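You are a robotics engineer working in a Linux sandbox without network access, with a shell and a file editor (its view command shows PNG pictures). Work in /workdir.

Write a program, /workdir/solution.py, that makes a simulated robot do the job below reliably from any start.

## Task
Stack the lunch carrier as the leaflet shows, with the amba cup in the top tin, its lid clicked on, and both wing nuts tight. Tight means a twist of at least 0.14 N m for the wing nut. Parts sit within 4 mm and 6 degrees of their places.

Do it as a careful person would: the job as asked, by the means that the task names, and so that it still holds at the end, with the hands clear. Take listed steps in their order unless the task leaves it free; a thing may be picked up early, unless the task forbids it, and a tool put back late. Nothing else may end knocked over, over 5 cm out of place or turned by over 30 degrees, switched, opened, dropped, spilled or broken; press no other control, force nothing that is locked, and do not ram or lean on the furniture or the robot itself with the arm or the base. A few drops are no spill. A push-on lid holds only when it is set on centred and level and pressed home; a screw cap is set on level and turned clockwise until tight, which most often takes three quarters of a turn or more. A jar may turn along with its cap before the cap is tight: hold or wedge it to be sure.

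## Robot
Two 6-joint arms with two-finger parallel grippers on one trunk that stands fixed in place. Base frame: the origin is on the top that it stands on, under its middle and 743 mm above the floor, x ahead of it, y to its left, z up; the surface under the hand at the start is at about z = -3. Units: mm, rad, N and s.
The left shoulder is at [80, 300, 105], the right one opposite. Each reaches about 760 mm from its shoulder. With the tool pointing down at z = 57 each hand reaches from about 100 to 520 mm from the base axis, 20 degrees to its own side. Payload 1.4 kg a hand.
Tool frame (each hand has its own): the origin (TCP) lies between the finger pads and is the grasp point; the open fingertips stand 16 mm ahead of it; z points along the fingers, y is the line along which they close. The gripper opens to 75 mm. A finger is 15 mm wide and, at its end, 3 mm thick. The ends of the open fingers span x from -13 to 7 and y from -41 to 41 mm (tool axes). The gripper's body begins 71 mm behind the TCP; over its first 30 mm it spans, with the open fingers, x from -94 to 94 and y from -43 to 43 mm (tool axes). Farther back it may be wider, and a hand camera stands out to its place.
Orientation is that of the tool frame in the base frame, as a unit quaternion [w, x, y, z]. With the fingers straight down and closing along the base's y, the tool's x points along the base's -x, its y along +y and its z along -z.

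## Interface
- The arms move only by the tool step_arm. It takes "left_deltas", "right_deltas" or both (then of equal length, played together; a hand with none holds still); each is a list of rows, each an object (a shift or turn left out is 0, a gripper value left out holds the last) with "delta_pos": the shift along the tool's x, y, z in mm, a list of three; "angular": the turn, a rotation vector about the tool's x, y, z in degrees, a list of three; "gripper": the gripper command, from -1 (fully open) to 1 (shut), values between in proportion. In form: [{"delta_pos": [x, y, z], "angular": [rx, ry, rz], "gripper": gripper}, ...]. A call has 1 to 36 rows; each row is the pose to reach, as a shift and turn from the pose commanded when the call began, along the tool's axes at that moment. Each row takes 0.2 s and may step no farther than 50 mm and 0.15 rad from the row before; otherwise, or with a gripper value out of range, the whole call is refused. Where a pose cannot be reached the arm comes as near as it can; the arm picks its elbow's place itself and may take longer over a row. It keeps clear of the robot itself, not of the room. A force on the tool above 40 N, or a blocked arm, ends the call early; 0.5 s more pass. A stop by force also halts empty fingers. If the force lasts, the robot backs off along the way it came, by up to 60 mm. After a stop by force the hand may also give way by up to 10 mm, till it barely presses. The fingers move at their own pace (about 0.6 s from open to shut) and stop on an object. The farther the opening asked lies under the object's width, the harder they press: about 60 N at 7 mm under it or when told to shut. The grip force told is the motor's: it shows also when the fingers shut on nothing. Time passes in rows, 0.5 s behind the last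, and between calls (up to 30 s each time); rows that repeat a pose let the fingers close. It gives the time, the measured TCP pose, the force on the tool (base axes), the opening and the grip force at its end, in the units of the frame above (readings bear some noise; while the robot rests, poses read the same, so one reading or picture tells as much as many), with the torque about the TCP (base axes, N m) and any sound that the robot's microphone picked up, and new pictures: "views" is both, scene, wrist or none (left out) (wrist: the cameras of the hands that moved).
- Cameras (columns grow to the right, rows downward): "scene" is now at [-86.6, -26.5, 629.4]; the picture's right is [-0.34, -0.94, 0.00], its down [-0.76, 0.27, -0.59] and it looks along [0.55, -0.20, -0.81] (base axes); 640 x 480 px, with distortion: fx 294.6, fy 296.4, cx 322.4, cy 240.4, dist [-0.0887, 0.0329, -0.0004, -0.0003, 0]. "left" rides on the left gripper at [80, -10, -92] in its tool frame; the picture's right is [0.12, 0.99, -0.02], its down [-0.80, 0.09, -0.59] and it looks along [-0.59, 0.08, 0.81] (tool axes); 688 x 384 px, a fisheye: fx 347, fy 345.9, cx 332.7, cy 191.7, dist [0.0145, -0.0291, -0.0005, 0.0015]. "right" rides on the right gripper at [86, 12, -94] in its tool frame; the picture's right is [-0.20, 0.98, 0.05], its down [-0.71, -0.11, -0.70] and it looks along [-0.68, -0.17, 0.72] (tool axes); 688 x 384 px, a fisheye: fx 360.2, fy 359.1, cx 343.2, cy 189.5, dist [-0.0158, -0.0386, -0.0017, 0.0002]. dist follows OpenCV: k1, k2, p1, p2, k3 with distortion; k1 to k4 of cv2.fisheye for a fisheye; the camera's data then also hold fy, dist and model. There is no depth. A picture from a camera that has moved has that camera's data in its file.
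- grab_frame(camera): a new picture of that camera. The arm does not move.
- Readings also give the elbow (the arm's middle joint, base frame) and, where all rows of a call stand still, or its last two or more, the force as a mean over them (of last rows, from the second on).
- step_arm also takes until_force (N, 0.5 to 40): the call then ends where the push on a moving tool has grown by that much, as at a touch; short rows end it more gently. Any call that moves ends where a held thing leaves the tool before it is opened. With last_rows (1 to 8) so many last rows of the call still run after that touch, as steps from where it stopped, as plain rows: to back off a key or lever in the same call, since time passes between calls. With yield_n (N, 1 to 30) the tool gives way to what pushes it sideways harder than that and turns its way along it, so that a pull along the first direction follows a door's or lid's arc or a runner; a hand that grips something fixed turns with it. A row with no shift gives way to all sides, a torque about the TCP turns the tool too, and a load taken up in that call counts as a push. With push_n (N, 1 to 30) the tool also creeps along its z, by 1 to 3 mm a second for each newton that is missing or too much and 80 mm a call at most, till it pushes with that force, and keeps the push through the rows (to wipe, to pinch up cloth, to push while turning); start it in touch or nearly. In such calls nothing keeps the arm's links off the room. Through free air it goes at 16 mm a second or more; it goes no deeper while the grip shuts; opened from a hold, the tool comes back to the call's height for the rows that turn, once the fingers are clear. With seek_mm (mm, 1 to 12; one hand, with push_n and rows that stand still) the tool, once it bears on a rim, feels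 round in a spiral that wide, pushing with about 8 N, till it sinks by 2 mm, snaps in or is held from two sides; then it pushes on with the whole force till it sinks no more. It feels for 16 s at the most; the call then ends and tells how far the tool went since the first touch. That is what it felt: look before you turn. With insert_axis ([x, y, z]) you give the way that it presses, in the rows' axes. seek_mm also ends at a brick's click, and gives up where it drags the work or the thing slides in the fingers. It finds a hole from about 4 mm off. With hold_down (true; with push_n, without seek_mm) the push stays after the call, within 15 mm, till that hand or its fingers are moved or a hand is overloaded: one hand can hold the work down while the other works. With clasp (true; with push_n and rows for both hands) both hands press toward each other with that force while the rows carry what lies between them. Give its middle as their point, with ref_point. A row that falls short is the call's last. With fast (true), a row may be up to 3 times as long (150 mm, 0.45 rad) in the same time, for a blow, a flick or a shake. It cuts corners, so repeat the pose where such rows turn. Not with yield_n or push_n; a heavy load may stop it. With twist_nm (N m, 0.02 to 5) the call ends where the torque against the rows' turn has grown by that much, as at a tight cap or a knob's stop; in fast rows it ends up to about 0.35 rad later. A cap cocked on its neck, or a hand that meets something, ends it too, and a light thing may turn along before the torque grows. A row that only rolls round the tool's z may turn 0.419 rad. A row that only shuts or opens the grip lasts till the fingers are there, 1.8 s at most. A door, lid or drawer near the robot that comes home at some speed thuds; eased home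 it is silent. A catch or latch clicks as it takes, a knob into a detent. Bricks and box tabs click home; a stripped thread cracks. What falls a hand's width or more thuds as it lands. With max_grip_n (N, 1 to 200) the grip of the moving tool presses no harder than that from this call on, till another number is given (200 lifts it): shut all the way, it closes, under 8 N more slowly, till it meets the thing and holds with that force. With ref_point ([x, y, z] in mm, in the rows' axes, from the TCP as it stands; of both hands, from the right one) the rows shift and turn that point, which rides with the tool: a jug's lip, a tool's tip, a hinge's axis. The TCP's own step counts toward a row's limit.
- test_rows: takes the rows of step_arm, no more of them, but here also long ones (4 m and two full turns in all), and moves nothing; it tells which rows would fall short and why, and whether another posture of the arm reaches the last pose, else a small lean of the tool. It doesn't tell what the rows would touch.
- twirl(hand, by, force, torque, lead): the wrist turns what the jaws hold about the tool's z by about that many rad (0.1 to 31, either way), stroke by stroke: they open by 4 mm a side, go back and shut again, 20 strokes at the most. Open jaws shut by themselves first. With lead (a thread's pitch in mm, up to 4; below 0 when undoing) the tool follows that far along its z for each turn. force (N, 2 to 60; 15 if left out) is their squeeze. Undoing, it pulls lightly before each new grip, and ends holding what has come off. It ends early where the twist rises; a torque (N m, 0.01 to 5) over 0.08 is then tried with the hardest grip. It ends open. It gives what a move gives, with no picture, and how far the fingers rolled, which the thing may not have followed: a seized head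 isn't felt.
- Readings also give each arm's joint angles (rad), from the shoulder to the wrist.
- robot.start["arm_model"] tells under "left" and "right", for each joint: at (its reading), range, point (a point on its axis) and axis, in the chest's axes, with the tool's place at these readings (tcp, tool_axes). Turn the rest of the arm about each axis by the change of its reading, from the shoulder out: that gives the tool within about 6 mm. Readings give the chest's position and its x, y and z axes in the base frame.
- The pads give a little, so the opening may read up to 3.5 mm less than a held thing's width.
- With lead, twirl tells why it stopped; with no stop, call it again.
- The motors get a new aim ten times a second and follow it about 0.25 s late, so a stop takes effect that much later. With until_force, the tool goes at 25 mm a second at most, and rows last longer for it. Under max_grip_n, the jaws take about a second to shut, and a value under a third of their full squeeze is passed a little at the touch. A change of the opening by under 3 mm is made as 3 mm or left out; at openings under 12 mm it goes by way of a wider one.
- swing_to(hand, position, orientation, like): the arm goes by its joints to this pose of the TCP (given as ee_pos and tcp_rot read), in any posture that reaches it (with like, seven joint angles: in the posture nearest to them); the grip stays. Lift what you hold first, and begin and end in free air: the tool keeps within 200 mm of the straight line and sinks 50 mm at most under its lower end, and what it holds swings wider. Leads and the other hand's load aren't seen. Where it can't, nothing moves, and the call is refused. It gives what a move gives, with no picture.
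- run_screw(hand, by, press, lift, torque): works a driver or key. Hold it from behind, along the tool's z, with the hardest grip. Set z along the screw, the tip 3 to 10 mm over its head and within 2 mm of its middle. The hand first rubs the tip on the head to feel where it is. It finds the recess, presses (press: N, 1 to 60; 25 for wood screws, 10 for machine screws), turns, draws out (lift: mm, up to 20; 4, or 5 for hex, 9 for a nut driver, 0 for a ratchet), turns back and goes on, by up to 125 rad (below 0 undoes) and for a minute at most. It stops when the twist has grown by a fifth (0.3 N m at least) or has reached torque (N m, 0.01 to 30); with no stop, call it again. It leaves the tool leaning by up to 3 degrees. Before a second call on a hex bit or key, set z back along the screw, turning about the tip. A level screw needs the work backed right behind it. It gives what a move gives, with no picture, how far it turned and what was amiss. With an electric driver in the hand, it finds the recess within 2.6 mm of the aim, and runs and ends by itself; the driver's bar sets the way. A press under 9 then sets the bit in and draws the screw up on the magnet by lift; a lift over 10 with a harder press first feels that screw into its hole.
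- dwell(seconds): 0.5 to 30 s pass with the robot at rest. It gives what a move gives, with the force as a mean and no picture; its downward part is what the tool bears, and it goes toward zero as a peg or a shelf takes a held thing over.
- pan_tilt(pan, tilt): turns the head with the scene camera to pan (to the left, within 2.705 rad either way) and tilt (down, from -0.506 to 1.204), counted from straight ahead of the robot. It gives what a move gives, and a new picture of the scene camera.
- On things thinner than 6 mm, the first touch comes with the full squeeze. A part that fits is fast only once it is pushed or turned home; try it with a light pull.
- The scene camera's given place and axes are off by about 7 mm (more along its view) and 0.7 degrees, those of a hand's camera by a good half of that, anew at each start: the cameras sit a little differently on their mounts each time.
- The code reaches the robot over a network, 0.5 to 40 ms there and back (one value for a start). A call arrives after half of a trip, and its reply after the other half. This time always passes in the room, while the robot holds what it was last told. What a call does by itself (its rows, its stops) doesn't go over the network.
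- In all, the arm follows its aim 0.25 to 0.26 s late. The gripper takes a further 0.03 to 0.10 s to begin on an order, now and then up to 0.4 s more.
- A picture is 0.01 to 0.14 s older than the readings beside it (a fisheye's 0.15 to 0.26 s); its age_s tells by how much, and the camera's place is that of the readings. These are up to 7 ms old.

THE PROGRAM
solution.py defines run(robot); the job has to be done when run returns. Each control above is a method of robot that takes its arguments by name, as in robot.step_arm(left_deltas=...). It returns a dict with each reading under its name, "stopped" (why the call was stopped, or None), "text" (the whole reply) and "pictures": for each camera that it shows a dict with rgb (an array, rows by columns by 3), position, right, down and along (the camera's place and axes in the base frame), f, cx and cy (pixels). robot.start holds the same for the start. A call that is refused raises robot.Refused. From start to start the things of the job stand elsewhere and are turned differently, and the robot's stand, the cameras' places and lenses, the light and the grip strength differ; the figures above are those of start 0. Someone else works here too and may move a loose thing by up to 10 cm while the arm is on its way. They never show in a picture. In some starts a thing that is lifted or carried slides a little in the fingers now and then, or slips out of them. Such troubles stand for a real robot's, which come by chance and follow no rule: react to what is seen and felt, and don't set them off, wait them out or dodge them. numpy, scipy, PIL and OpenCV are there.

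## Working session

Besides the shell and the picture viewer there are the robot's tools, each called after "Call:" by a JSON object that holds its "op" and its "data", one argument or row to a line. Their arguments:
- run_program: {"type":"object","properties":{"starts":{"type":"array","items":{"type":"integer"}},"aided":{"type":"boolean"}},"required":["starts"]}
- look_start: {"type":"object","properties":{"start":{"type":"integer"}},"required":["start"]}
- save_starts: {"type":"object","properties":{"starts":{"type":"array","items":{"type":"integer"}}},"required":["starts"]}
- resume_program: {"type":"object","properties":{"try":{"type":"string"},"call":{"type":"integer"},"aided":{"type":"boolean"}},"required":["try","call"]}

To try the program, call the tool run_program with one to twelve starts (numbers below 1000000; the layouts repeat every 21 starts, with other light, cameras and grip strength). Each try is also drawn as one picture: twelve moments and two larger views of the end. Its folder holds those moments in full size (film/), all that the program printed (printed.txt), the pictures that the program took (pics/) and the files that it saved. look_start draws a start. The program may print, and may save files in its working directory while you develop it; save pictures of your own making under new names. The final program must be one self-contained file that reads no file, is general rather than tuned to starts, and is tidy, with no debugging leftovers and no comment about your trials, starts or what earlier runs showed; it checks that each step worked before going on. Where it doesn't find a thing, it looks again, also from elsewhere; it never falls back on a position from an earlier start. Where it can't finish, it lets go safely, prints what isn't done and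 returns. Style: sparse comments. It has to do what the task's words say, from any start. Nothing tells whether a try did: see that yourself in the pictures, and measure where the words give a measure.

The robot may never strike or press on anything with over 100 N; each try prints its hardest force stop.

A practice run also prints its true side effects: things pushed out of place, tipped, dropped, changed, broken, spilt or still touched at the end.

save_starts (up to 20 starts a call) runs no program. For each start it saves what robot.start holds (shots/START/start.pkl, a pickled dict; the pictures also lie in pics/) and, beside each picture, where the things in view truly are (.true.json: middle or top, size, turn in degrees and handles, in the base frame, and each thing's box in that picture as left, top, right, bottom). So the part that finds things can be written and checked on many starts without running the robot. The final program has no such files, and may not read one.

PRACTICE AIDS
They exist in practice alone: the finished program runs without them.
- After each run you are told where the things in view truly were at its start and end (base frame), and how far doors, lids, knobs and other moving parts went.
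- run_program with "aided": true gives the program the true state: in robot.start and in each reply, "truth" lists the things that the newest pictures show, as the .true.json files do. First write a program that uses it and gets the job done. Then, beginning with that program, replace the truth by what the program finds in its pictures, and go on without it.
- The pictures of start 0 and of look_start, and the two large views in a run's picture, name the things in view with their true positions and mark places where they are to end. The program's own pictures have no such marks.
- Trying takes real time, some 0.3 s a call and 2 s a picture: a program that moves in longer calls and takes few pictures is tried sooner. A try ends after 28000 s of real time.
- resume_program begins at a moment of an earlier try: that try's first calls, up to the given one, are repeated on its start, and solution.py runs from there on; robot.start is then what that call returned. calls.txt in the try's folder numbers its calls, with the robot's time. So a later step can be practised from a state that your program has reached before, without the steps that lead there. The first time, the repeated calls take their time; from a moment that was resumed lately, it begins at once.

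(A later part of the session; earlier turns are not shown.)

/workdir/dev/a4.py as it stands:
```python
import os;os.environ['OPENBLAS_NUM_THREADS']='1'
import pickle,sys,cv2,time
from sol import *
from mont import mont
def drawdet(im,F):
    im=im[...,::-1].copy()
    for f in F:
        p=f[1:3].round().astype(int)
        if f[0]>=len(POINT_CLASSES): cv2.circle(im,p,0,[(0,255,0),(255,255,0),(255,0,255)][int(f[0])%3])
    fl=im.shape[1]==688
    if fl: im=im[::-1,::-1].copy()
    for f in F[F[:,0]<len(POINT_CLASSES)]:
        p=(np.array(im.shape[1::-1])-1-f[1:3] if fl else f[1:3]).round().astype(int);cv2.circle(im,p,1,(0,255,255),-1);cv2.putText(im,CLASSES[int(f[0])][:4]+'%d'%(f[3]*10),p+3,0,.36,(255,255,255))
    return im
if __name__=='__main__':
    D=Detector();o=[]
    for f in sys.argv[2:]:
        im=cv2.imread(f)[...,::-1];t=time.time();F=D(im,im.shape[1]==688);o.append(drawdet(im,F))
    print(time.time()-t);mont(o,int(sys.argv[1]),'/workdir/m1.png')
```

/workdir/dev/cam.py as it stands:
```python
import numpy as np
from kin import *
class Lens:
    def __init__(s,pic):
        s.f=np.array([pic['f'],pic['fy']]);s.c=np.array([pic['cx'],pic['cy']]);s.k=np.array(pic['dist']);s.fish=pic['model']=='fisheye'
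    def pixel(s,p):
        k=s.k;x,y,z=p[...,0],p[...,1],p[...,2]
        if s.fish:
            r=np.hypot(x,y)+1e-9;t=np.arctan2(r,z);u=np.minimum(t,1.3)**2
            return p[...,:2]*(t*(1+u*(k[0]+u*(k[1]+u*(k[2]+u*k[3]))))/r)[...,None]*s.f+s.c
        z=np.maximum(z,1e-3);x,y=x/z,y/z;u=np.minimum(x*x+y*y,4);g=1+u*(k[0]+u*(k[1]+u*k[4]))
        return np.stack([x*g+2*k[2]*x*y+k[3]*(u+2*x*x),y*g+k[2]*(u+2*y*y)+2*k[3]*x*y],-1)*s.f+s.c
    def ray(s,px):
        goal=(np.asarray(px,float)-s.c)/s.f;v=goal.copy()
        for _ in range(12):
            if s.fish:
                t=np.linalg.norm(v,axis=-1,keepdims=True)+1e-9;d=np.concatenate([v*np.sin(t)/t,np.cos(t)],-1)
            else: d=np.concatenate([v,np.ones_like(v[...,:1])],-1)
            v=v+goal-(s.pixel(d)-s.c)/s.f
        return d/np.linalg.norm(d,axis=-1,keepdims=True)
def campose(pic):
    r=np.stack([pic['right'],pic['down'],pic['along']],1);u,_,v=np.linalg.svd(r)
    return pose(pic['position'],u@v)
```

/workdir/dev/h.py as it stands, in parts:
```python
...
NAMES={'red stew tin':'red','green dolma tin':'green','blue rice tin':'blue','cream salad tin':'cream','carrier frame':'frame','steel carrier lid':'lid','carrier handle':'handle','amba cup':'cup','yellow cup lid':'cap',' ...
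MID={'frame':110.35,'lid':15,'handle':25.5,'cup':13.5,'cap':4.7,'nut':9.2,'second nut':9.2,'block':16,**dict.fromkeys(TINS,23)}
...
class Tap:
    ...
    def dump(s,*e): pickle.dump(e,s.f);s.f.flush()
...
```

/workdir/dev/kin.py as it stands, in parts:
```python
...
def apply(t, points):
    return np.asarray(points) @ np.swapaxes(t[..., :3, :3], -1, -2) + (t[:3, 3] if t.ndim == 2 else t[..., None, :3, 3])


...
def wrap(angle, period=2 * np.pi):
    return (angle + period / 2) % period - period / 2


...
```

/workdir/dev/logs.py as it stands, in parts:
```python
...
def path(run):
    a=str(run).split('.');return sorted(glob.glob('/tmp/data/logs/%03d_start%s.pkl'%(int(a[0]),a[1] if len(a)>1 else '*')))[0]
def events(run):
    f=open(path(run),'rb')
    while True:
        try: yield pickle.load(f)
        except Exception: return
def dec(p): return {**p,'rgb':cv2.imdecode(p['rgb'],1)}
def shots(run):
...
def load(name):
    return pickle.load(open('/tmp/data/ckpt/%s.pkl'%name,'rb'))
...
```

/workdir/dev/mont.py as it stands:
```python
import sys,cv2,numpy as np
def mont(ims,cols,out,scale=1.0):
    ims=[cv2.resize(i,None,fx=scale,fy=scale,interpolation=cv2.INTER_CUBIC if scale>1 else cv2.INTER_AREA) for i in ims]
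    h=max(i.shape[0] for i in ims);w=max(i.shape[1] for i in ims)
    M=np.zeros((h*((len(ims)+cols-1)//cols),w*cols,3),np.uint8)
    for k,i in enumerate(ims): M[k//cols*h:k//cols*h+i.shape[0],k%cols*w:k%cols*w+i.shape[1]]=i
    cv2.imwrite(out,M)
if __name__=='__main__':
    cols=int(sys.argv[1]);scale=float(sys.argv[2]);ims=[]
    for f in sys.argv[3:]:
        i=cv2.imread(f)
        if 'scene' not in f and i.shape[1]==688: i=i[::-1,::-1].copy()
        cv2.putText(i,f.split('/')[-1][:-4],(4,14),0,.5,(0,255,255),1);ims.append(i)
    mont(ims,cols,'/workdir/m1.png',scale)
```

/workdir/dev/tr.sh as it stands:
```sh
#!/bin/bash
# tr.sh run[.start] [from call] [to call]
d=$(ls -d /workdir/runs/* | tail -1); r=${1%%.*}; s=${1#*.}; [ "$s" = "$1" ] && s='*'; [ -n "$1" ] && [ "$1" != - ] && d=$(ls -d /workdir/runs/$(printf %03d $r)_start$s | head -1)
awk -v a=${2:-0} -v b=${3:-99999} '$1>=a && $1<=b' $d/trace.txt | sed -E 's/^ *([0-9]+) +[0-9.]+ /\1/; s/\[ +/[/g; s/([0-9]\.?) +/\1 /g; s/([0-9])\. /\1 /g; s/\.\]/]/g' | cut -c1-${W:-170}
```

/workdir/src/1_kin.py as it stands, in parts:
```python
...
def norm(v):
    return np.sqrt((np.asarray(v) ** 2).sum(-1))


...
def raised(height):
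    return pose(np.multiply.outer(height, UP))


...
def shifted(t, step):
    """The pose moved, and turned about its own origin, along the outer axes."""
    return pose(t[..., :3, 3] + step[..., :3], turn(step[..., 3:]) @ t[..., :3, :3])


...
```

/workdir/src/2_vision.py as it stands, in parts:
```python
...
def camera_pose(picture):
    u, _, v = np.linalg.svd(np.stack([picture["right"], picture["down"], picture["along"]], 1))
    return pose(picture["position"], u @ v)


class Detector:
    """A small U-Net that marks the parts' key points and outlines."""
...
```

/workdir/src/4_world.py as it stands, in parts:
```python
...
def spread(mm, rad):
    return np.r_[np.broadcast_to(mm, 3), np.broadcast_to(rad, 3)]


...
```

Call:
{"op": "run_program", "data": {
  "starts": [11,2,13],
  "aided": true
}}

```text
start 11: the program ran to its end; ended at 1410 s after 1295 calls; force stops 0; side effects: none; picture: runs/025_start11/film.png
truly, at the start (base frame, mm): carrier frame middle [349.0, -30.0, 98.0], turned 86.0 degrees; red stew tin middle [382.0, -327.0, 13.0], turned -72.0 degrees; green dolma tin middle [122.0, 139.0, 13.0], turned 2.0 degrees; blue rice tin middle [473.0, 108.0, 13.0], turned -86.0 degrees; cream salad tin middle [300.0, 454.0, 13.0], turned -62.0 degrees; amba cup middle [203.0, -335.0, 4.0], turned -98.0 degrees; steel carrier lid middle [481.0, -141.0, 6.0], turned -111.0 degrees; carrier handle middle [312.0, 280.0, 16.0], turned 20.0 degrees; yellow cup lid middle [451.0, -547.0, -4.0], turned -27.0 degrees; wing nut middle [322.0, -182.0, -2.0], turned 63.0 degrees; wing nut middle [269.0, -429.0, -2.0], turned 46.0 degrees; peg block middle [559.0, -332.0, 2.0], turned -40.0 degrees; lunch carrier leaflet middle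 [668.0, -17.0, 115.0], turned -77.0 degrees
truly, at the end (base frame, mm): carrier frame middle [395.0, 40.0, 98.0], turned -162.0 degrees; red stew tin middle [382.0, -327.0, 13.0], turned -72.0 degrees; green dolma tin middle [122.0, 139.0, 13.0], turned 2.0 degrees; blue rice tin middle [514.0, 91.0, 13.0], turned -60.0 degrees; cream salad tin middle [300.0, 454.0, 13.0], turned -62.0 degrees; steel carrier lid middle [481.0, -141.0, 6.0], turned -111.0 degrees; carrier handle middle [312.0, 280.0, 16.0], turned 20.0 degrees; yellow cup lid middle [451.0, -547.0, -4.0], turned -27.0 degrees; wing nut middle [332.0, 20.0, 202.0], turned 122.0 degrees; wing nut middle [269.0, -429.0, -2.0], turned 46.0 degrees; peg block middle [559.0, -332.0, 2.0], turned -40.0 degrees
15 standing the frame within reach 0
89 fitting the nut 0
1289 tightening the nut 1
calls 1295 cpu 64 real 1445

start 2: the program ran to its end; ended at 209 s after 83 calls; force stops 0; side effects: none; picture: runs/025_start2/film.png
truly, at the start (base frame, mm): carrier frame middle [363.0, 53.0, 94.0], turned 138.0 degrees; red stew tin middle [666.0, 464.0, 13.0], turned -147.0 degrees; green dolma tin middle [371.0, 286.0, 13.0], turned 178.0 degrees; blue rice tin middle [353.0, -160.0, 13.0], turned -134.0 degrees; cream salad tin middle [543.0, 234.0, 13.0], turned -139.0 degrees; amba cup middle [263.0, 115.0, 4.0], turned -59.0 degrees; steel carrier lid middle [233.0, -93.0, 6.0], turned -77.0 degrees; carrier handle middle [411.0, 455.0, 16.0], turned -135.0 degrees; yellow cup lid middle [192.0, 51.0, -4.0], turned 117.0 degrees; wing nut middle [48.0, -71.0, -2.0], turned 77.0 degrees; wing nut middle [196.0, -190.0, -2.0], turned -59.0 degrees; peg block middle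 [281.0, -349.0, 2.0], turned -127.0 degrees; lunch carrier leaflet middle [579.0, -110.0, 127.0], turned -121.0 degrees
truly, at the end (base frame, mm): carrier frame middle [402.0, 32.0, 94.0], turned 143.0 degrees; red stew tin middle [666.0, 464.0, 13.0], turned -147.0 degrees; green dolma tin middle [371.0, 286.0, 13.0], turned 178.0 degrees; blue rice tin middle [353.0, -160.0, 13.0], turned -134.0 degrees; cream salad tin middle [543.0, 234.0, 13.0], turned -139.0 degrees; amba cup middle [263.0, 115.0, 4.0], turned -59.0 degrees; steel carrier lid middle [233.0, -93.0, 6.0], turned -77.0 degrees; carrier handle middle [411.0, 455.0, 16.0], turned -135.0 degrees; yellow cup lid middle [192.0, 51.0, -4.0], turned 117.0 degrees; wing nut middle [45.0, -45.0, -2.0], turned 104.0 degrees; wing nut middle [196.0, -190.0, -2.0], turned -59.0 degrees; peg block middle [281.0, -349.0, 2.0], turned -127.0 degrees
15 standing the frame within reach 0
  File "/workdir/dev/sol.py", line 1249, in stage
  File "/workdir/dev/h.py", line 55, in g
  File "/workdir/dev/sol.py", line 1239, in shift
sol.Lost: there is no way to move the nut
calls 83 cpu 38 real 167

start 13: the program ran to its end; ended at 770 s after 658 calls; force stops 0; side effects: none; picture: runs/025_start13/film.png
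truly, at the start (base frame, mm): carrier frame middle [320.0, 50.0, 101.0], turned 157.0 degrees; red stew tin middle [364.0, -203.0, 16.0], turned -93.0 degrees; green dolma tin middle [587.0, 304.0, 16.0], turned -174.0 degrees; blue rice tin middle [234.0, -188.0, 16.0], turned -92.0 degrees; cream salad tin middle [335.0, 232.0, 16.0], turned -5.0 degrees; amba cup middle [250.0, -418.0, 7.0], turned 146.0 degrees; steel carrier lid middle [103.0, 137.0, 8.0], turned 170.0 degrees; carrier handle middle [391.0, 372.0, 19.0], turned -80.0 degrees; yellow cup lid middle [149.0, -127.0, -2.0], turned 71.0 degrees; wing nut middle [458.0, -106.0, 0.0], turned -178.0 degrees; wing nut middle [382.0, -95.0, 0.0], turned 134.0 degrees; peg block middle [364.0, -447.0, 4.0], turned -118.0 degrees; lunch carrier leaflet middle [610.0, -91.0, 123.0], turned -104.0 degrees
truly, at the end (base frame, mm): carrier frame middle [318.0, 49.0, 101.0], turned 160.0 degrees; red stew tin middle [319.0, 49.0, 22.0], turned -20.0 degrees; green dolma tin middle [317.0, 48.0, 63.0], turned 160.0 degrees; blue rice tin middle [319.0, 49.0, 104.0], turned -20.0 degrees; cream salad tin middle [318.0, 48.0, 144.0], turned -20.0 degrees; steel carrier lid middle [318.0, 47.0, 176.0], turned 171.0 degrees; carrier handle middle [318.0, 48.0, 215.0], turned -20.0 degrees; wing nut middle [458.0, -106.0, 0.0], turned -178.0 degrees; wing nut middle [382.0, -95.0, 0.0], turned 134.0 degrees; lunch carrier leaflet middle [610.0, -91.0, 123.0], turned -104.0 degrees
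15 standing the frame within reach 0
96 fitting the red 1
155 fitting the green 0
205 fitting the blue 0
252 fitting the cream 0
318 fitting the cup 1
377 fitting the cap 0
410 fitting the lid 0
  File "/workdir/dev/sol.py", line 1258, in take
  File "/workdir/dev/h.py", line 55, in g
  File "/workdir/dev/sol.py", line 1162, in pick
sol.Trouble: the handle is not to be seen
calls 658 cpu 87 real 859
```

```bash
cd /workdir/dev; pkill -CONT -f train.py; rm -rf /workdir/runs/*/pics; W=150 ./tr.sh 25.11 | grep -E "TELL|TRUE|TROUBLE|!" > /tmp/t.txt; wc -l /tmp/t.txt; grep -n -E "TRUE|TROUBLE|!" /tmp/t.txt | head -8; awk 'NR%8==1' /tmp/t.txt | head -30
```

```text
682 /tmp/t.txt
575:1124....TROUBLE out of reach
664:1266...TRUE [([336.0, 12.0, 203.0], 149.0, 1), ([269.0, -429.0, -2.0], 46.0, 90)] [([382.0, 59.0, 99.0], -136.0, 1)]
666:1268...TRUE [([335.0, 14.0, 203.0], 146.0, 1), ([269.0, -429.0, -2.0], 46.0, 90)] [([382.0, 60.0, 99.0], -138.0, 1)]
668:1270...TRUE [([335.0, 16.0, 203.0], 143.0, 2), ([269.0, -429.0, -2.0], 46.0, 90)] [([384.0, 60.0, 99.0], -140.0, 2)]
670:1272...TRUE [([334.0, 16.0, 204.0], 140.0, 2), ([269.0, -429.0, -2.0], 46.0, 90)] [([384.0, 58.0, 100.0], -143.0, 2)]
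672:1274...TRUE [([332.0, 18.0, 203.0], 137.0, 2), ([269.0, -429.0, -2.0], 46.0, 90)] [([385.0, 57.0, 100.0], -146.0, 2)]
674:1276...TRUE [([333.0, 17.0, 204.0], 133.0, 2), ([269.0, -429.0, -2.0], 46.0, 90)] [([387.0, 54.0, 100.0], -150.0, 3)]
676:1278...TRUE [([334.0, 17.0, 204.0], 130.0, 2), ([269.0, -429.0, -2.0], 46.0, 90)] [([390.0, 50.0, 100.0], -154.0, 2)]
106...TELL 0.57 lag 12 [-1 -5 11] [-4.3, 1.2, -4.7] [-5.7 -15.2 23 -18.8 16 16.2] gap 0.0
174...TELL 4.63 lag -0 [0 -2 8] [-2.9, 1.6, -2.8] [-6.1 -9.2 21.1 -11 15.2 13.5] gap 0.0
254...TELL 11.82 lag -26 [3 1 8] [2.2, -2.2, 2.1] [-9.6 13.4 -10.4 13.5 17.7 15.1] gap 0.0
304...TELL 17.19 lag -1 [4 2 9] [1.5, -4.5, 2.1] [-4.2 19.9 -6.4 12.8 18.7 12.9] gap 29.2
312...TELL 17.67 lag 0 [11 3 7] [3.5, -3.8, 1.1] [-5.3 24.8 -8.2 32.5 17.7 14.7] gap 29.2
320...TELL 18.14 lag 7 [13 -9 11] [-1.2, 0.6, -5.5] [-8.3 20.2 31.1 22.2 33.2 13.8] gap 29.2
328...TELL 18.61 lag 12 [8 -11 11] [-4.5, 1.4, -5.4] [-5.5 -3.1 21.6 -10.2 39.5 15.2] gap 29.2
354...TELL 19.08 lag 7 [2 -2 11] [1.0, -3.7, 2.3] [-0.3 18 -10.6 13.1 22.5 15.7] gap 11.4
362...TELL 19.55 lag -0 [6 1 11] [1.9, -2.3, 1.1] [-2.9 22.6 -12.6 30 16.9 8.5] gap 11.4
370...TELL 20.01 lag 13 [8 -8 11] [-3.2, 0.4, -3.8] [-4.3 -7.7 34.7 -11.6 34.9 11.1] gap 11.4
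378...TELL 20.48 lag 12 [15 -4 11] [-4.3, -0.5, -4.0] [-3.1 -8.1 27.4 -22.5 33.8 15.3] gap 11.4
398...TELL 20.94 lag -1 [3 0 8] [2.6, -3.8, 2.3] [-5.3 16.1 -4.3 8 19.9 10.7] gap 29.2
406...TELL 21.41 lag 5 [2 -1 14] [-2.3, 1.0, -3.6] [-4.8 5.7 25.8 17.4 23.9 13.8] gap 29.2
414...TELL 21.87 lag 6 [8 -8 11] [-4.4, 1.8, -4.6] [-4.5 -13.1 33.7 -15.1 27.3 12.8] gap 29.2
422...TELL 22.34 lag 7 [5 -1 11] [-5.7, 0.7, -4.0] [-0.4 -14.6 24 -21.6 21 15.3] gap 29.2
448...TELL 22.81 lag 2 [5 7 10] [2.2, -3.1, 1.5] [-1.1 12.2 -0.4 30.4 15.3 15.1] gap 11.4
456...TELL 23.29 lag 10 [3 -5 10] [-3.8, 0.1, -4.2] [-3.8 -4.4 28.4 -7.4 32 11.9] gap 11.4
464...TELL 23.76 lag 8 [11 2 12] [-4.5, -0.3, -4.4] [-2.2 -11.4 31.5 -26.5 29.9 15 ] gap 11.4
484...TELL 24.23 lag -2 [3 1 9] [1.8, -2.5, 1.9] [-1.3 15.6 -7 14.9 16.6 9 ] gap 29.2
492...TELL 24.70 lag 2 [1 -4 12] [-4.1, 1.0, 1.3] [-4 -9.4 31.1 -10.8 24 10.2] gap 29.2
500...TELL 25.16 lag 6 [6 -2 8] [-4.4, -0.1, -0.5] [-3.4 -15.5 35.9 -22.3 25.7 14.2] gap 29.2
520...TELL 25.63 lag 10 [-4 1 10] [2.2, -4.1, 1.4] [-0.5 17.8 -10.9 13.1 24.2 17 ] gap 11.4
528...TELL 26.09 lag -0 [4 1 12] [1.1, -1.2, -2.2] [-0.5 17.6 23.4 17.6 16.1 8.7] gap 11.4
536...TELL 26.56 lag 8 [6 -3 11] [-3.4, 0.7, 0.2] [-3.1 -6 27.1 -19.9 25.2 14.8] gap 11.4
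544...TELL 27.02 lag 3 [8 -1 10] [-4.4, 1.0, -0.3] [-2.2 -15.9 26.9 -25.7 21.3 12.3] gap 11.4
564...TELL 27.49 lag 2 [4 2 10] [2.9, -2.2, 2.2] [-3.2 17.8 -6.2 8.9 17.4 14 ] gap 29.5
572...TELL 27.95 lag 7 [-4 -8 9] [-4.4, 1.8, 0.1] [-3.3 -16.9 37.5 -19.6 20.8 16.7] gap 29.5
580...TELL 28.42 lag 6 [7 -1 10] [-5.0, 0.5, -1.0] [-4 -12.7 27.4 -20.1 20.4 18.2] gap 29.5
600...TELL 28.89 lag -1 [1 3 6] [2.9, -3.3, 3.0] [-2.8 21.6 -10.7 9.6 16.7 11.5] gap 11.4
608...TELL 29.35 lag 4 [-2 5 9] [-0.8, -0.1, -1.9] [-3.7 7 24 -0.7 18.3 16.9] gap 11.4
```

```bash
cd /workdir/dev; W=150 ./tr.sh 25.13 | grep -E "TROUBLE|!|DONE|feel"; echo; ./tr.sh 25.2 | grep -E "TROUBLE|!|DONE|feel"
```

```text
15DONE standing the frame within reach [([320.0, 50.0, 101.0], 157.0, 0)] [([320.0, 50.0, 101.0], 157.0, 0)]
18....TROUBLE the red lies otherwise than expected
96DONE fitting the red [([320.0, 48.0, 22.0], -21.0, 0)] [([319.0, 48.0, 101.0], 159.0, 0)]
126...feel_round green left T[319 47 174]/158
155DONE fitting the green [([318.0, 48.0, 63.0], 159.0, 0)] [([319.0, 49.0, 101.0], 159.0, 0)]
205DONE fitting the blue [([320.0, 49.0, 104.0], -21.0, 0)] [([319.0, 49.0, 101.0], 159.0, 0)]
252DONE fitting the cream [([319.0, 48.0, 144.0], -20.0, 0)] [([318.0, 49.0, 101.0], 160.0, 0)]
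256....TROUBLE the cup is not to be seen
318DONE fitting the cup [([318.0, 48.0, 142.0], -153.0, 0)] [([318.0, 49.0, 101.0], 160.0, 0)]
372....! step_arm  heard: snap
377DONE fitting the cap [([318.0, 46.0, 153.0], 48.0, 0)] [([318.0, 49.0, 101.0], 160.0, 0)]
410DONE fitting the lid [([318.0, 47.0, 176.0], 171.0, 0)] [([318.0, 49.0, 101.0], 160.0, 0)]
414......TROUBLE the handle is not to be seen
426......TROUBLE the handle is not to be seen
464.....TROUBLE no free way for the right arm
540...feel_round handle right T[319 49 201]/-19
554..TROUBLE the handle does not sit in its place
562....TROUBLE the handle is not to be seen
569....TROUBLE the handle is not to be seen
650..TROUBLE the handle does not sit in its place
658....TROUBLE the handle is not to be seen

15DONE standing the frame within reach [([363.0, 53.0, 94.0], 138.0, 0)] [([363.0, 53.0, 94.0], 138.0, 0)]
33....TROUBLE the fingers missed the nut
42.....! step_arm  left hand out of reach, approached as far as the arm can: row 1 (row 1: the arm would meet the robot's body; short by 19.0 mm and 0.035 rad)
42.....TROUBLE the left arm fell short
49.....! step_arm  left hand out of reach, approached as far as the arm can: row 22 (row 22: the arm would meet the robot's body; short by 4.0 mm and 0.017 rad)
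49.....TROUBLE the left arm fell short
56.....! step_arm  left hand out of reach, approached as far as the arm can: row 26 (row 26: the arm would meet the robot's body; short by 4.0 mm and 0.017 rad)
56.....TROUBLE the left arm fell short
63.....! step_arm  left hand out of reach, approached as far as the arm can: row 22 (row 22: the arm would meet the robot's body; short by 6.0 mm and 0.017 rad)
63.....TROUBLE the left arm fell short
70.....! step_arm  left hand out of reach, approached as far as the arm can: row 27 (row 27: the arm would meet the robot's body; short by 11.0 mm and 0.052 rad) | the le
70.....TROUBLE the left arm fell short
77.....! step_arm  left hand out of reach, approached as far as the arm can: row 22 (row 22: the arm would meet the robot's body; short by 3.0 mm and 0.017 rad)
77.....TROUBLE the left arm fell short
83.....TROUBLE there is no way to move the nut
```

```bash
cd /workdir/dev; tail -26 /tmp/t.txt | grep -v TRUE | head -14; cat > a8.py <<'E'
from logs import *
run=sys.argv[1];n=-1;gap=None;last=None;show=0
for e in events(run):
    if e[0]=='n': n=e[1]
    if e[0]!='call': continue
    n+=1;_,name,kw,r=e
    if kw.get('max_grip_n')==200: h='left' if 'left_deltas' in kw else 'right';gap=r[h+'_finger_gap'];held=1
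    elif name=='step_arm' and gap is not None and 'gripper' in (kw.get(h+'_deltas') or [{}])[0]: show=1
    if show and r.get('pictures') and gap is not None:
        t=[t for t in r['truth'] if t['name']=='wing nut' and t['centre'][2]>100];f=[t for t in r['truth'] if t['name']=='carrier frame']
        if t and f: print(n,h[0],gap,*[(x['centre'][2]-f[0]['centre'][2],int(wrap(x['yaw']-f[0]['yaw'],360))) for x in t],*np.array(f[0]['centre'][:2],int),int(f[0]['yaw']),end=' | ');show=0;gap=None
E
python3 a8.py 25.11
```

```text
1247...TELL 54.13 lag 13 [15 8 23] [-2.6, -4.9, 0.6] [5.1 -21.2 18.9 -36.3 44.3 11.7] gap 11.4
1248...TELL 54.19 lag 14 [14 8 20] [-1.3, -3.9, -0.3] [6.5 -25.9 25.5 -44.9 41.9 15.8] gap 11.4
1261...TELL 54.25 lag 14 [-3 -3 16] [3.9, 2.3, 2.2] [-0.9 23.1 -18.5 17.9 23.5 20.1] gap 29.2
1262...TELL 54.31 lag 17 [-3 3 14] [3.8, 2.1, 1.8] [2.5 18.8 -12 11.7 24.1 14.7] gap 29.2
1263...TELL 54.37 lag 24 [-5 0 22] [3.0, 2.0, 1.5] [0.3 22.2 -17.2 16.6 35.4 17.2] gap 29.2
1264...TELL 54.43 lag 29 [-4 6 22] [4.0, 2.9, 3.3] [3.3 21.2 -16.9 15.4 38.8 15.6] gap 29.2
1265...TELL 54.48 lag 36 [-2 8 28] [3.7, 2.6, 3.3] [-0.4 21 -16.4 13.4 52.2 15.9] gap 29.2
1267...TELL 54.54 lag 40 [0 11 23] [2.2, 2.8, 2.1] [4 17.9 -15.5 14.4 52.7 13.2] gap 29.2
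1269...TELL 54.60 lag 44 [3 16 26] [2.9, 3.0, 3.0] [5.5 20.3 -19 13.9 58.3 10.5] gap 29.2
1271...TELL 54.66 lag 44 [4 13 27] [4.0, 3.7, 2.6] [3.4 16.1 -15.3 -2.7 64.5 6.7] gap 29.2
1273...TELL 54.72 lag 49 [4 8 29] [-0.7, 0.8, 2.3] [10.3 -12.4 -13.7 -18.5 61 8.8] gap 29.2
1275...TELL 54.77 lag 48 [9 14 25] [-2.6, -1.8, -2.8] [5.2 -16.7 19.4 -26.2 70.4 3 ] gap 29.2
1277...TELL 54.83 lag 43 [15 4 26] [-3.2, -3.4, -2.5] [5.2 -15.5 15.9 -24.4 63.5 3.4] gap 29.2
1279...TELL 54.89 lag 33 [8 6 12] [-2.4, -2.7, -2.9] [8.6 -18 21.5 -28.1 46.2 4.3] gap 29.2
110 l 0.0 (109.0, 64) 348 -25 80 | 130 l 0.0 (109.0, 65) 354 -19 69 | 147 l 0.0 (109.0, 65) 365 -8 53 | 161 l 0.0 (109.0, 34) 355 -4 62 | 178 l 0.0 (109.0, 35) 358 -3 57 | 195 l 0.0 (109.0, 26) 344 4 72 | 218 l 0.0 (109.0, 26) 344 4 72 | 238 l 0.0 (109.0, 20) 332 17 90 | 258 l 0.0 (109.0, 20) 332 17 90 | 278 l 0.0 (109.0, 21) 331 16 90 | 292 l 0.0 (109.0, 21) 330 19 86 | 338 l 29.2 (108.0, -75) 321 22 75 | 386 l 11.4 (108.0, -164) 320 20 67 | 425 l 29.2 (108.0, 115) 317 20 59 | 471 l 11.4 (108.0, 28) 315 17 53 | 510 l 29.2 (107.0, -57) 314 15 48 | 549 l 11.4 (107.0, -142) 315 14 44 | 588 l 29.5 (107.0, 131) 316 12 41 | 627 l 11.6 (107.0, 46) 316 10 38 | 667 l 29.2 (107.0, -24) 304 32 13 | 706 l 11.4 (106.0, -108) 305 31 9 | 745 l 29.2 (106.0, 163) 306 28 6 | 787 l 11.4 (106.0, 95) 308 46 -14 | 826 l 29.2 (106.0, 10) 311 49 -20 | 863 l 11.4 (106.0, -61) 317 56 -32 | 903 l 29.2 (105.0, -151) 319 55 -38 | 942 l 11.6 (105.0, 134) 327 60 -51 | 990 l 29.5 (105.0, 48) 331 58 -56 | 1038 l 11.4 (105.0, -29) 340 60 -67 | 1078 l 29.2 (104.0, -112) 351 61 -80 | 1123 l 11.4 (104.0, 167) 355 58 -88 | 1172 r 11.4 (104.0, 73) 354 56 -89 | 1212 r 29.2 (104.0, -16) 358 55 -94 | 1251 r 11.4 (104.0, -73) 380 59 -124 | 1287 r 29.2 (104.0, -76) 395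 40 -162 | 
```

```bash
cd /workdir/dev; ./tr.sh 25.11 78 111 | cut -c1-150; F=nut python3 view.py 25.11 3 mz 88 89 103 104 329 332
```

```text
78....see left frame:2.0 red:0.4 blue:1.7 lid:2.1 | frame[0.6 0 -0.6 -0.7] nut[0.1 -0.2 -0.1 0.5]
78...slide right T[342 35 211]/-103 mm=3
79...entered nut right fn
80....see right frame:0.3 nut:1.6 | frame[0 -0.1 -0.6 0.7] nut[0.1 -0 -0.1 0 ]
81....see left frame:2.0 blue:1.7 lid:2.0 | frame[0.7 0.2 -0.6 0.3] nut[0.1 -0 -0 0 ]
81... -> False
81...feel_round nut right T[358 38 197]/101
82...entered nut right fn
83....see right frame:0.4 nut:1.6 | frame[0.1 0 -0.7 0.2] nut[-0.1 0 0 0 ]
84....see left frame:2.0 blue:1.7 lid:2.0 | frame[0.6 0.4 -0.4 -0.3] nut[-0.1 0.1 0 0 ]
84... -> True
84...release nut right frame
85....jaws right 42.8
86.... -> 42.4
86...on_rod nut
86...withdraw right [0 0 1]
86....slide right T[343 36 254]/-105
88...see right frame:0.5 nut:2.1 | frame[-0.1 0.4 -0.6 0.1] nut[0 -0.4 0 0 ]
89...see left frame:2.0 red:0.3 blue:1.6 lid:2.0 nut:0.7 | frame[-0.1 0.8 -0.7 -0.2] nut[0.2 -0.4 -0.1 -0 ]
89..sits nut
89.. -> True
89CHECKPOINT
89DONE fitting the nut [([359.0, 39.0, 207.0], 144.0, 0), ([269.0, -429.0, -2.0], 46.0, 90)] [([348.0, -26.0, 98.0], 80.0, 0)]
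89persist nut fn
89.tighten nut
89..take_post nut
89...travel left T[250 480 230]/-137 rest=1
90...travel right T[250 -480 230]/137 rest=1
91...watch left [[359.3 38.6 198 ]] A(31, 4, 4) (0.3,1)
91....travel right T[437 -69 241]/61 75
92.. -> left
92..stroke nut left 0.1
92...travel left T[354 42 233]/143 44 margin=5
94...see left  | frame[-0.1 0.6 -0.5 -0.1] nut[0.3 -0.5 -0.1 -0 ]
95...see right frame:2.0 green:1.0 blue:2.2 cream:0.8 lid:0.5 handl:1.2 nut:1.2 | frame[0.1 0.7 -0.6 -0 ] nut[0.2 -0.4 0.1 -0 ]
95...close_in left fn (left,right)
95....slide left T[354 42 217]/143 5 learn=True
97....see left frame:0.6 | frame[0.1 0.5 -0.6 -0.1] nut[0.2 -0.5 0.1 -0 ]
98....see right frame:2.0 green:1.1 blue:2.2 cream:1.0 lid:0.6 handl:1.2 nut:1.2 | frame[0.2 0.6 -0.6 -0 ] nut[0.2 -0.4 0.2 -0 ]
98....nudge left [3.9 -4 8.7 -0 -0 0 ] [357.1 41.3 200.1] [1 1 1 0 0 0]
100....see left frame:0.4 | frame[0.2 0.6 -0.6 0 ] nut[0.2 -0.4 0.2 -0 ]
101....see right frame:2.0 green:1.0 blue:2.2 cream:0.8 lid:0.6 handl:1.0 nut:1.3 | frame[0.3 0.6 -0.6 0 ] nut[0.2 -0.4 0.3 0 ]
101....nudge left [1.3 -1.3 3.2 -0 -0 -0 ] [359.6 38.6 205.7] [1 1 1 0 0 0]
103....see left  | frame[0.3 0.6 -0.6 0 ] nut[0.2 -0.4 0.3 0 ]
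104....see right frame:2.0 green:1.0 blue:2.2 cream:0.8 lid:0.6 handl:1.3 nut:1.3 | frame[0.4 0.6 -0.6 0.1] nut[0.2 -0.4 0.4 0 ]
104...jaws left 0 max_grip_n=200
105... -> 0
106...TELL 0.57 lag 12 [-1 -5 11] [-4.3, 1.2, -4.7] [-5.7 -15.2 23 -18.8 16 16.2] gap 0.0
107...TELL 1.13 lag 2 [3 -6 5] [-6.1, 1.6, -3.6] [-4.9 -19.9 16.6 -19.8 13.6 13.7] gap 0.0
108...jaws left 44
109... -> 44.1
109...on_rod nut
110...see left frame:0.5 red:1.7 cap:0.3 nut:1.2 secon:2.0 | frame[-0.1 0 -1 -0.2] nut[0.2 0 0.3 -0 ]
111...see right frame:2.0 green:1.2 blue:2.3 cream:0.4 lid:0.6 handl:1.1 nut:1.2 | frame[0.1 0.1 -0.6 -0.2] nut[0.2 0 0.3 -0 ]
111...slide left T[366 45 244]/76
```

View /workdir/m1.png

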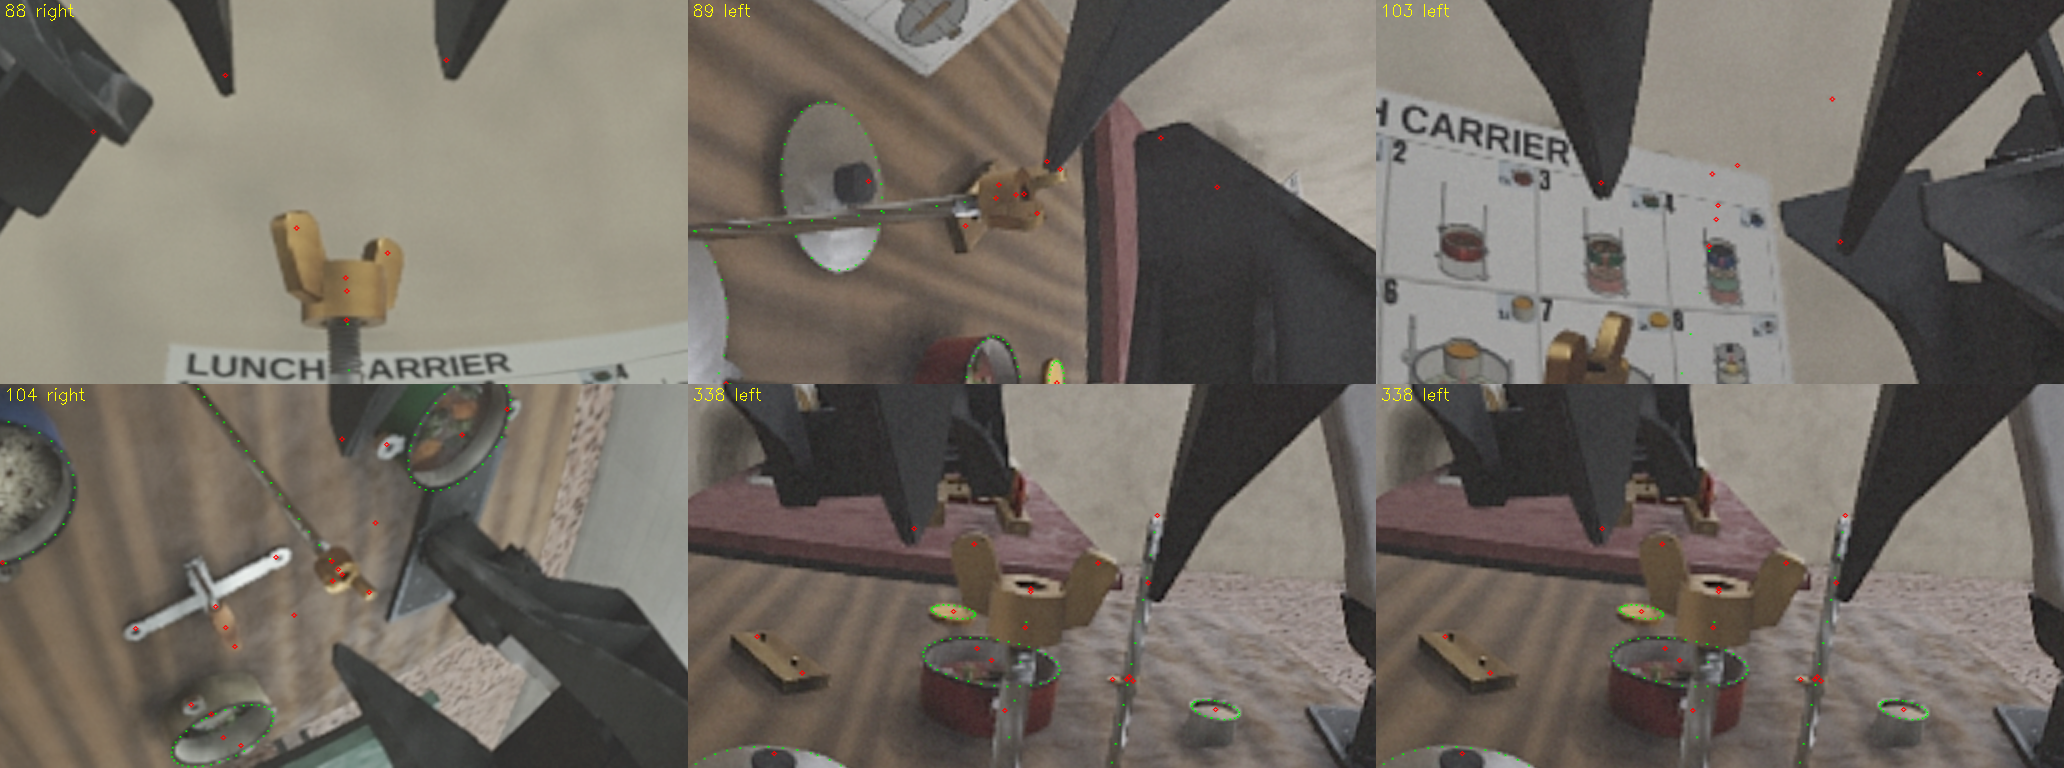

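```bash
cd /workdir/dev; python3 - <<'E'
from logs import *
for c in('025.11_15','025.11_89','025.11_1289','025.13_96','025.13_252','025.13_410'):
    w=load(c).world;print(c)
    for h in SIDE:
        print(' ',h[0],*['%s%s'%(n[0],(w.x[w.slot[h,n]]*1e3).round().astype(int)) for n in w.ARM_PRIOR],'m',(w.x[w.slot[h,'mount']]*spread(1,1e3)).round().astype(int),'sd',(np.sqrt(np.diag(w.cov))[w.slot[h,'offset']]*1e3).round().astype(int))
E
python3 view.py 25.11 3 md 94 95 97
```

```text
025.11_15
  l o[ 11 -18  20 -54 -18 -71] f[ 0 -3  8 10 25 10] p[4 2 1 4 3 3] d[ 0  0  0  0  0 -1] m [ -1   2  -2 -22  -9  -7] sd [ 5 10 10 12  9 10]
  r o[ 19   0  -5   1 -44 -43] f[ 0  0  1 13 25 10] p[3 1 1 2 3 3] d[0 0 0 1 0 0] m [ 3  6  1 -1 -4 -5] sd [ 4 10 10 12  9  9]
025.11_89
  l o[ -4 -37  39 -93  -8 -87] f[ 0 -6 14 10 16 11] p[2 3 2 2 2 5] d[-3 -5 -1  1 -2 -2] m [ -3   4  -2 -21   9 -26] sd [ 3 10 10  8  7  8]
  r o[ 26 -27   3 -11 -52 -51] f[ 0  2  1 14 26 10] p[3 1 0 0 1 0] d[ 1 -2 -1 -4  4  2] m [ 1  6  0 -3  7  1] sd [2 8 8 5 6 7]
025.11_1289
  l o[ -27  -82  118 -101   -7  -51] f[ 0  2 -8 15 22 15] p[1 2 5 3 3 2] d[ 21 -20  14 -25  -6  10] m [ -4   4  -6 -15  21  -3] sd [1 4 7 2 1 2]
  r o[ 23 -20  32 -31 -56 -62] f[ 0  1 -2 12 18 10] p[2 1 0 0 2 0] d[ 6  1 -1 -1 -6  1] m [  1   9  -1   3   7 -13] sd [1 5 7 3 2 3]
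025.13_96
  l o[ -4 -20   2  -1   4  -2] f[ 0  1  1  3 23 10] p[2 2 1 3 3 4] d[-2 -1 -1 -2 -1  2] m [ 1  0 -6  5  1 -1] sd [ 3  6 10  8  7  8]
  r o[-20  49 -27  38  17  -3] f[ 0 -1 -1 25 22 12] p[ 3  2  1 -1  2  1] d[-12   1   1   5  -5   6] m [ -5   2   2 -21   5   1] sd [2 5 6 5 5 7]
025.13_252
  l o[-3 -8  3  7  3  0] f[ 0  1 -1  5  3  8] p[4 1 0 1 3 2] d[ 1  0 -1 -3  3 -3] m [  0  -2  -9 -10   3   5] sd [1 3 4 4 3 5]
  r o[-21  39  -6  25  10  10] f[ 0  0 -3 30 22 10] p[3 2 2 0 2 1] d[-7 -5  7  6  1  7] m [ -5   3   0 -14   3  11] sd [1 3 5 4 2 4]
025.13_410
  l o[ -5 -18  25 -13   0  -3] f[ 0  1 -2  8  0 13] p[4 1 0 1 3 2] d[-3  2  1 -4 -2  4] m [ 0 -1 -9 -3  4  4] sd [1 2 3 3 2 4]
  r o[-17  50 -33  49  19   9] f[ 0 -1  1 15 19 15] p[4 1 1 0 3 1] d[  4   2  -8  15  -7 -10] m [ -3   3   1 -19 -10  10] sd [1 2 4 3 2 3]
```

View /workdir/m1.png

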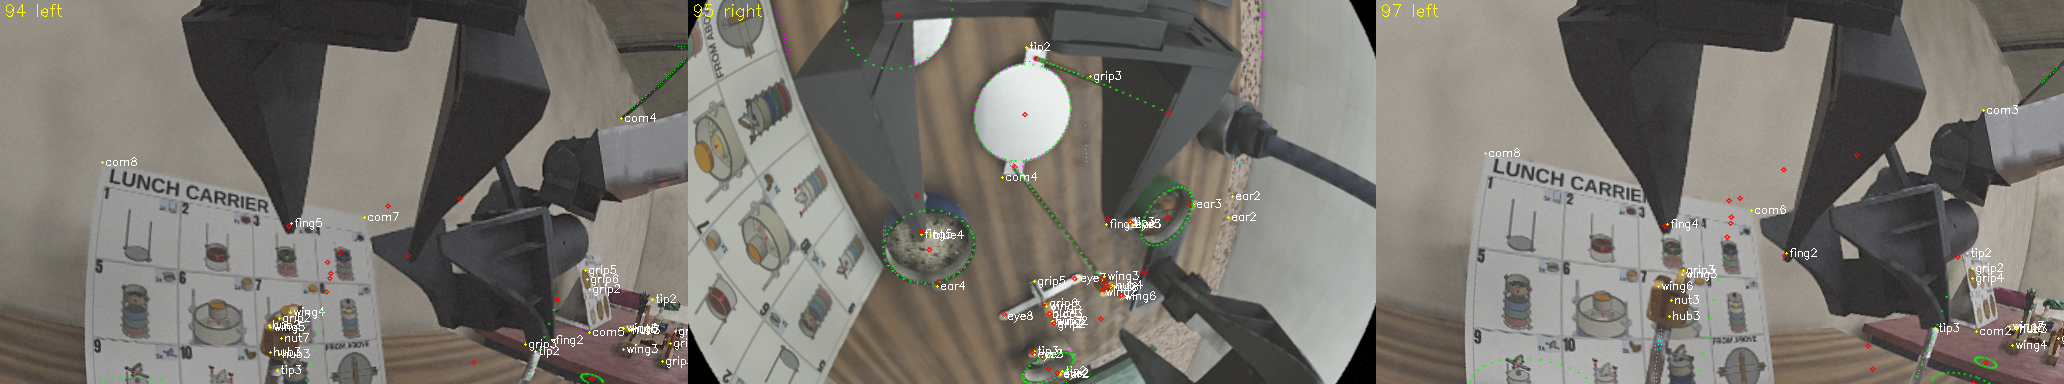

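```bash
cd /workdir/dev; cat armfit.py | head -60; cat > snap.py <<'E'
"""Free fit of one logged picture against the truth."""
from logs import *
from h import NAMES,MID
import sol
RAW_SEE=sys.modules['h']._see
class Snap(World):
    def __init__(s,shot,found,cam_sigma):
        s.cam=shot['cam'];s.lens={s.cam:Lens({**shot['pic'],'rgb':np.zeros((480,640,0) if s.cam=='scene' else (384,688,0))})};s.detect=lambda *a:found
        s.gap={h:shot['reply'][h+'_finger_gap'] for h in SIDE};s.parent=dict(shot['parent']);s.local=dict(shot['poses']);s.C=shot['camera'];s.board_points=np.zeros((0,3))
        b={'scale':[.002],'table':[.1],'cam':cam_sigma,'shake':np.ones(6)};s.listed=set()
        for n,T in s.local.items():
            if n in SIDE: b[n]=spread(1.5,.01) if n==s.cam else spread(5,.03);continue
            c=apply(T,MID[n]*shot['scale']*UP);t=[t for t in shot['truth'] if NAMES.get(t['name'])==n.split()[-1] and norm(c-t['centre'])<(12 if n=='block' else 2.5)]
            if t: s.listed.add(n);k=.003 if t[0]['tilt']==0 else .03;b[n]=spread(.35,(k,k,.006))
            else: b[n]=spread(3,.03)
            if n=='block': b[n]=spread(6,.1)
        ends=np.cumsum([len(v) for v in b.values()]);s.slot={k:slice(e-len(v),e) for (k,v),e in zip(b.items(),ends)}
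        s.x=np.zeros(ends[-1]);s.x[:2]=shot['scale'],shot['table'];s.cov=np.diag(np.concatenate(list(b.values()))**2)
    def camera(s,name,x=None):
        x=s.x if x is None else x
        return s.C@shifted(pose(),x[...,s.slot['cam']])
    def pose(s,name,x=None):
        x=s.x if x is None else x
        if name==s.cam: return s.camera(name,x)@inv(s.C)@shifted(s.local[name],x[...,s.slot[name]])
        M=raised(MID.get(name,0)*s.scale);return shifted(s.local[name]@M,x[...,s.slot[name]])@inv(M)
    def discover(s,*a): pass
    def reconsider(s,*a): pass
    def fit(s): s.seen=RAW_SEE(s,s.cam,s.pic);return s
def refit(shot,found):
    best=None
    for k in (1,3,8):
        sh=shot
        for it in range(2):
            s=Snap(sh,found,spread(3,.015)*(k if it==0 else 1));s.pic={**shot['pic'],'rgb':None};s.fit();sh={**sh,'camera':s.camera(s.cam),'poses':{**sh['poses'],**({s.cam:s.pose(s.cam)} if s.cam in SIDE else {})}}
        s.score=sum(s.seen.values());s.shot=sh
        if best is None or s.score>best.score+.5: best=s
        if k==1 and s.score>7: break
    return best
def detections(run,Z,tag='a'):
    f='/tmp/data/det/%s_%s.pkl'%(run,tag);os.makedirs('/tmp/data/det',exist_ok=True)
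    if os.path.exists(f): return pickle.load(open(f,'rb'))
    D=Detector();o={s['n']:D(dec(s['pic'])['rgb'],s['cam']!='scene') for s in Z};pickle.dump(o,open(f,'wb'));return o
if __name__=='__main__':
  import time
  for run in sys.argv[1:]:
    t=time.time();Z=shots(run);F=detections(run,Z);print(len(Z),time.time()-t);out=[]
    for sh in Z:
        if sh['cam']=='scene': continue
        s=refit(sh,F[sh['n']]);c=s.slot['cam'];prior=np.diag(1/spread(3,.015)**2);info=np.linalg.inv(s.cov[c,c])-prior
        out.append(dict(n=sh['n'],cam=sh['cam'],C0=s.C,x=s.x[c],info=info,grad=(info+prior)@s.x[c],score=s.score,parts=sum(v>1 for v in s.seen.values()),told=camera_pose(sh['pic']),reply={k:v for k,v in sh['reply'].items() if k not in('pictures','truth')},held=[n for n,p in sh['parent'].items() if p==sh['cam']],poses=sh['poses'],old=sh['camera']))
    pickle.dump(out,open('/tmp/data/det/%s_cams.pkl'%run,'wb'));print(time.time()-t)
E
timeout 570 python3 snap.py 25.13 25.11 17.4
```

```text
import sys,pickle
from cam import *
from scipy.optimize import least_squares
np.set_printoptions(precision=1,suppress=True,linewidth=170)
def axes(h,q):
    L=links(h,q);A=np.stack([np.broadcast_to(UP,L[0][...,:3,1].shape),L[0][...,:3,1],L[0][...,:3,1],L[0][...,:3,1],L[3][...,:3,0],L[3][...,:3,2]],-2)
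    P=np.stack([np.broadcast_to(arm_base(h),L[0][...,:3,3].shape)]+[L[i][...,:3,3] for i in(0,1,2,3,3)],-2)
    return L,A,P
def grav(h,q):
    L,A,P=axes(h,q);tau=np.zeros(q.shape)
    for link,last,m,c in((0,1,1.4,(0,0,130)),(1,2,1.0,(120,0,55)),(2,3,.47,(20,0,-55)),(3,4,.4,(0,0,-35)),(4,5,.7,(-35,0,-90))):
        x=L[link][...,:3,:3]@np.array(c,float)+L[link][...,:3,3]
        t=(np.cross(x[...,None,:]-P,[0,0,-9.81e-3*m])*A).sum(-1);t[...,last+1:]=0;tau+=t
    return tau
def load(run,h,minc=40):
    d=pickle.load(open(run+'/data.pkl','rb'));f=pickle.load(open(run+'/sfm.pkl','rb'));S=d['shots']
    I=[i for i,s in enumerate(S) if s['cam']==h and f['cnt'][i]>minc]
    q=np.array([S[i]['q'][h] for i in I]);cmd=np.array([ik(h,S[i]['cmd'][h]) for i in I])
    M=inv(fk(h,q))@np.array([campose(S[i]['pic']) for i in I])
    return dict(q=q,cmd=cmd,M=M[0],T=f['T'][I],info=np.array([f['info'][i] for i in I]),I=I,Ms=M)
if __name__=='__main__':
  for run in sys.argv[1:]:
    D={h:load(run,h) for h in SIDE}
    def feats(h,use):
        q=D[h]['q'];g=grav(h,q)
        F=dict(c=np.ones_like(q),g=g,sg=np.tanh(g/.05),d=np.clip((D[h]['cmd']-q)/.012,-1,1),lin=q,s=np.sin(q),co=np.cos(q))
        return np.stack([F[u] for u in use],-1)
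    for use in(['c'],['c','g'],['c','g','d'],['c','g','sg','d'],['c','g','lin','d'],['c','g','sg','lin','d'],['c','g','sg','s','co','d']):
        F={h:feats(h,use) for h in SIDE};n=6*len(use)+12
        def res(x,raw=False):
            out=[]
            for k,h in enumerate(SIDE):
                p=x[1+k*n:1+(k+1)*n];dq=(F[h]*p[12:].reshape(6,-1)).sum(-1)*1e-3
                b=pose(arm_base(h));T=b@pose(p[:3],turn(p[3:6]*1e-3))@inv(b)@fk(h,D[h]['q']+dq)@D[h]['M']@pose(p[6:9],turn(p[9:12]*1e-3))
                Tm=D[h]['T'];out.append(np.c_[Tm[:,:3,3]*(1+x[0]*1e-3)-T[:,:3,3],turn_vector(Tm[:,:3,:3]@T[:,:3,:3].transpose(0,2,1))*1e3])
            if raw: return out
            return np.r_[(np.concatenate(out)/[1,1,1,3,3,3]).ravel(),x[0]/20,np.concatenate([x[1+k*n:1+(k+1)*n]/np.r_[[8]*3,[8]*3,[4]*3,[7]*3,[40]*(n-12)] for k in range(2)])]
        s=least_squares(res,np.zeros(1+2*n),loss='soft_l1');o=res(s.x,True)
        print(run,use,'cost %.0f'%s.cost,[(len(r),np.median(np.abs(r),0)*1.48) for r in o])
        if use in (['c','g','sg','d'],['c','g','sg','lin','d']):
            for k in range(2): p=s.x[1+k*n:1+(k+1)*n];print(p[:12],s.x[0].round(1));print(p[12:].reshape(6,-1).T)
394 29.560121059417725
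62.181174993515015
345 26.526667833328247
52.70647120475769
177 12.896140813827515
28.2656192779541
```

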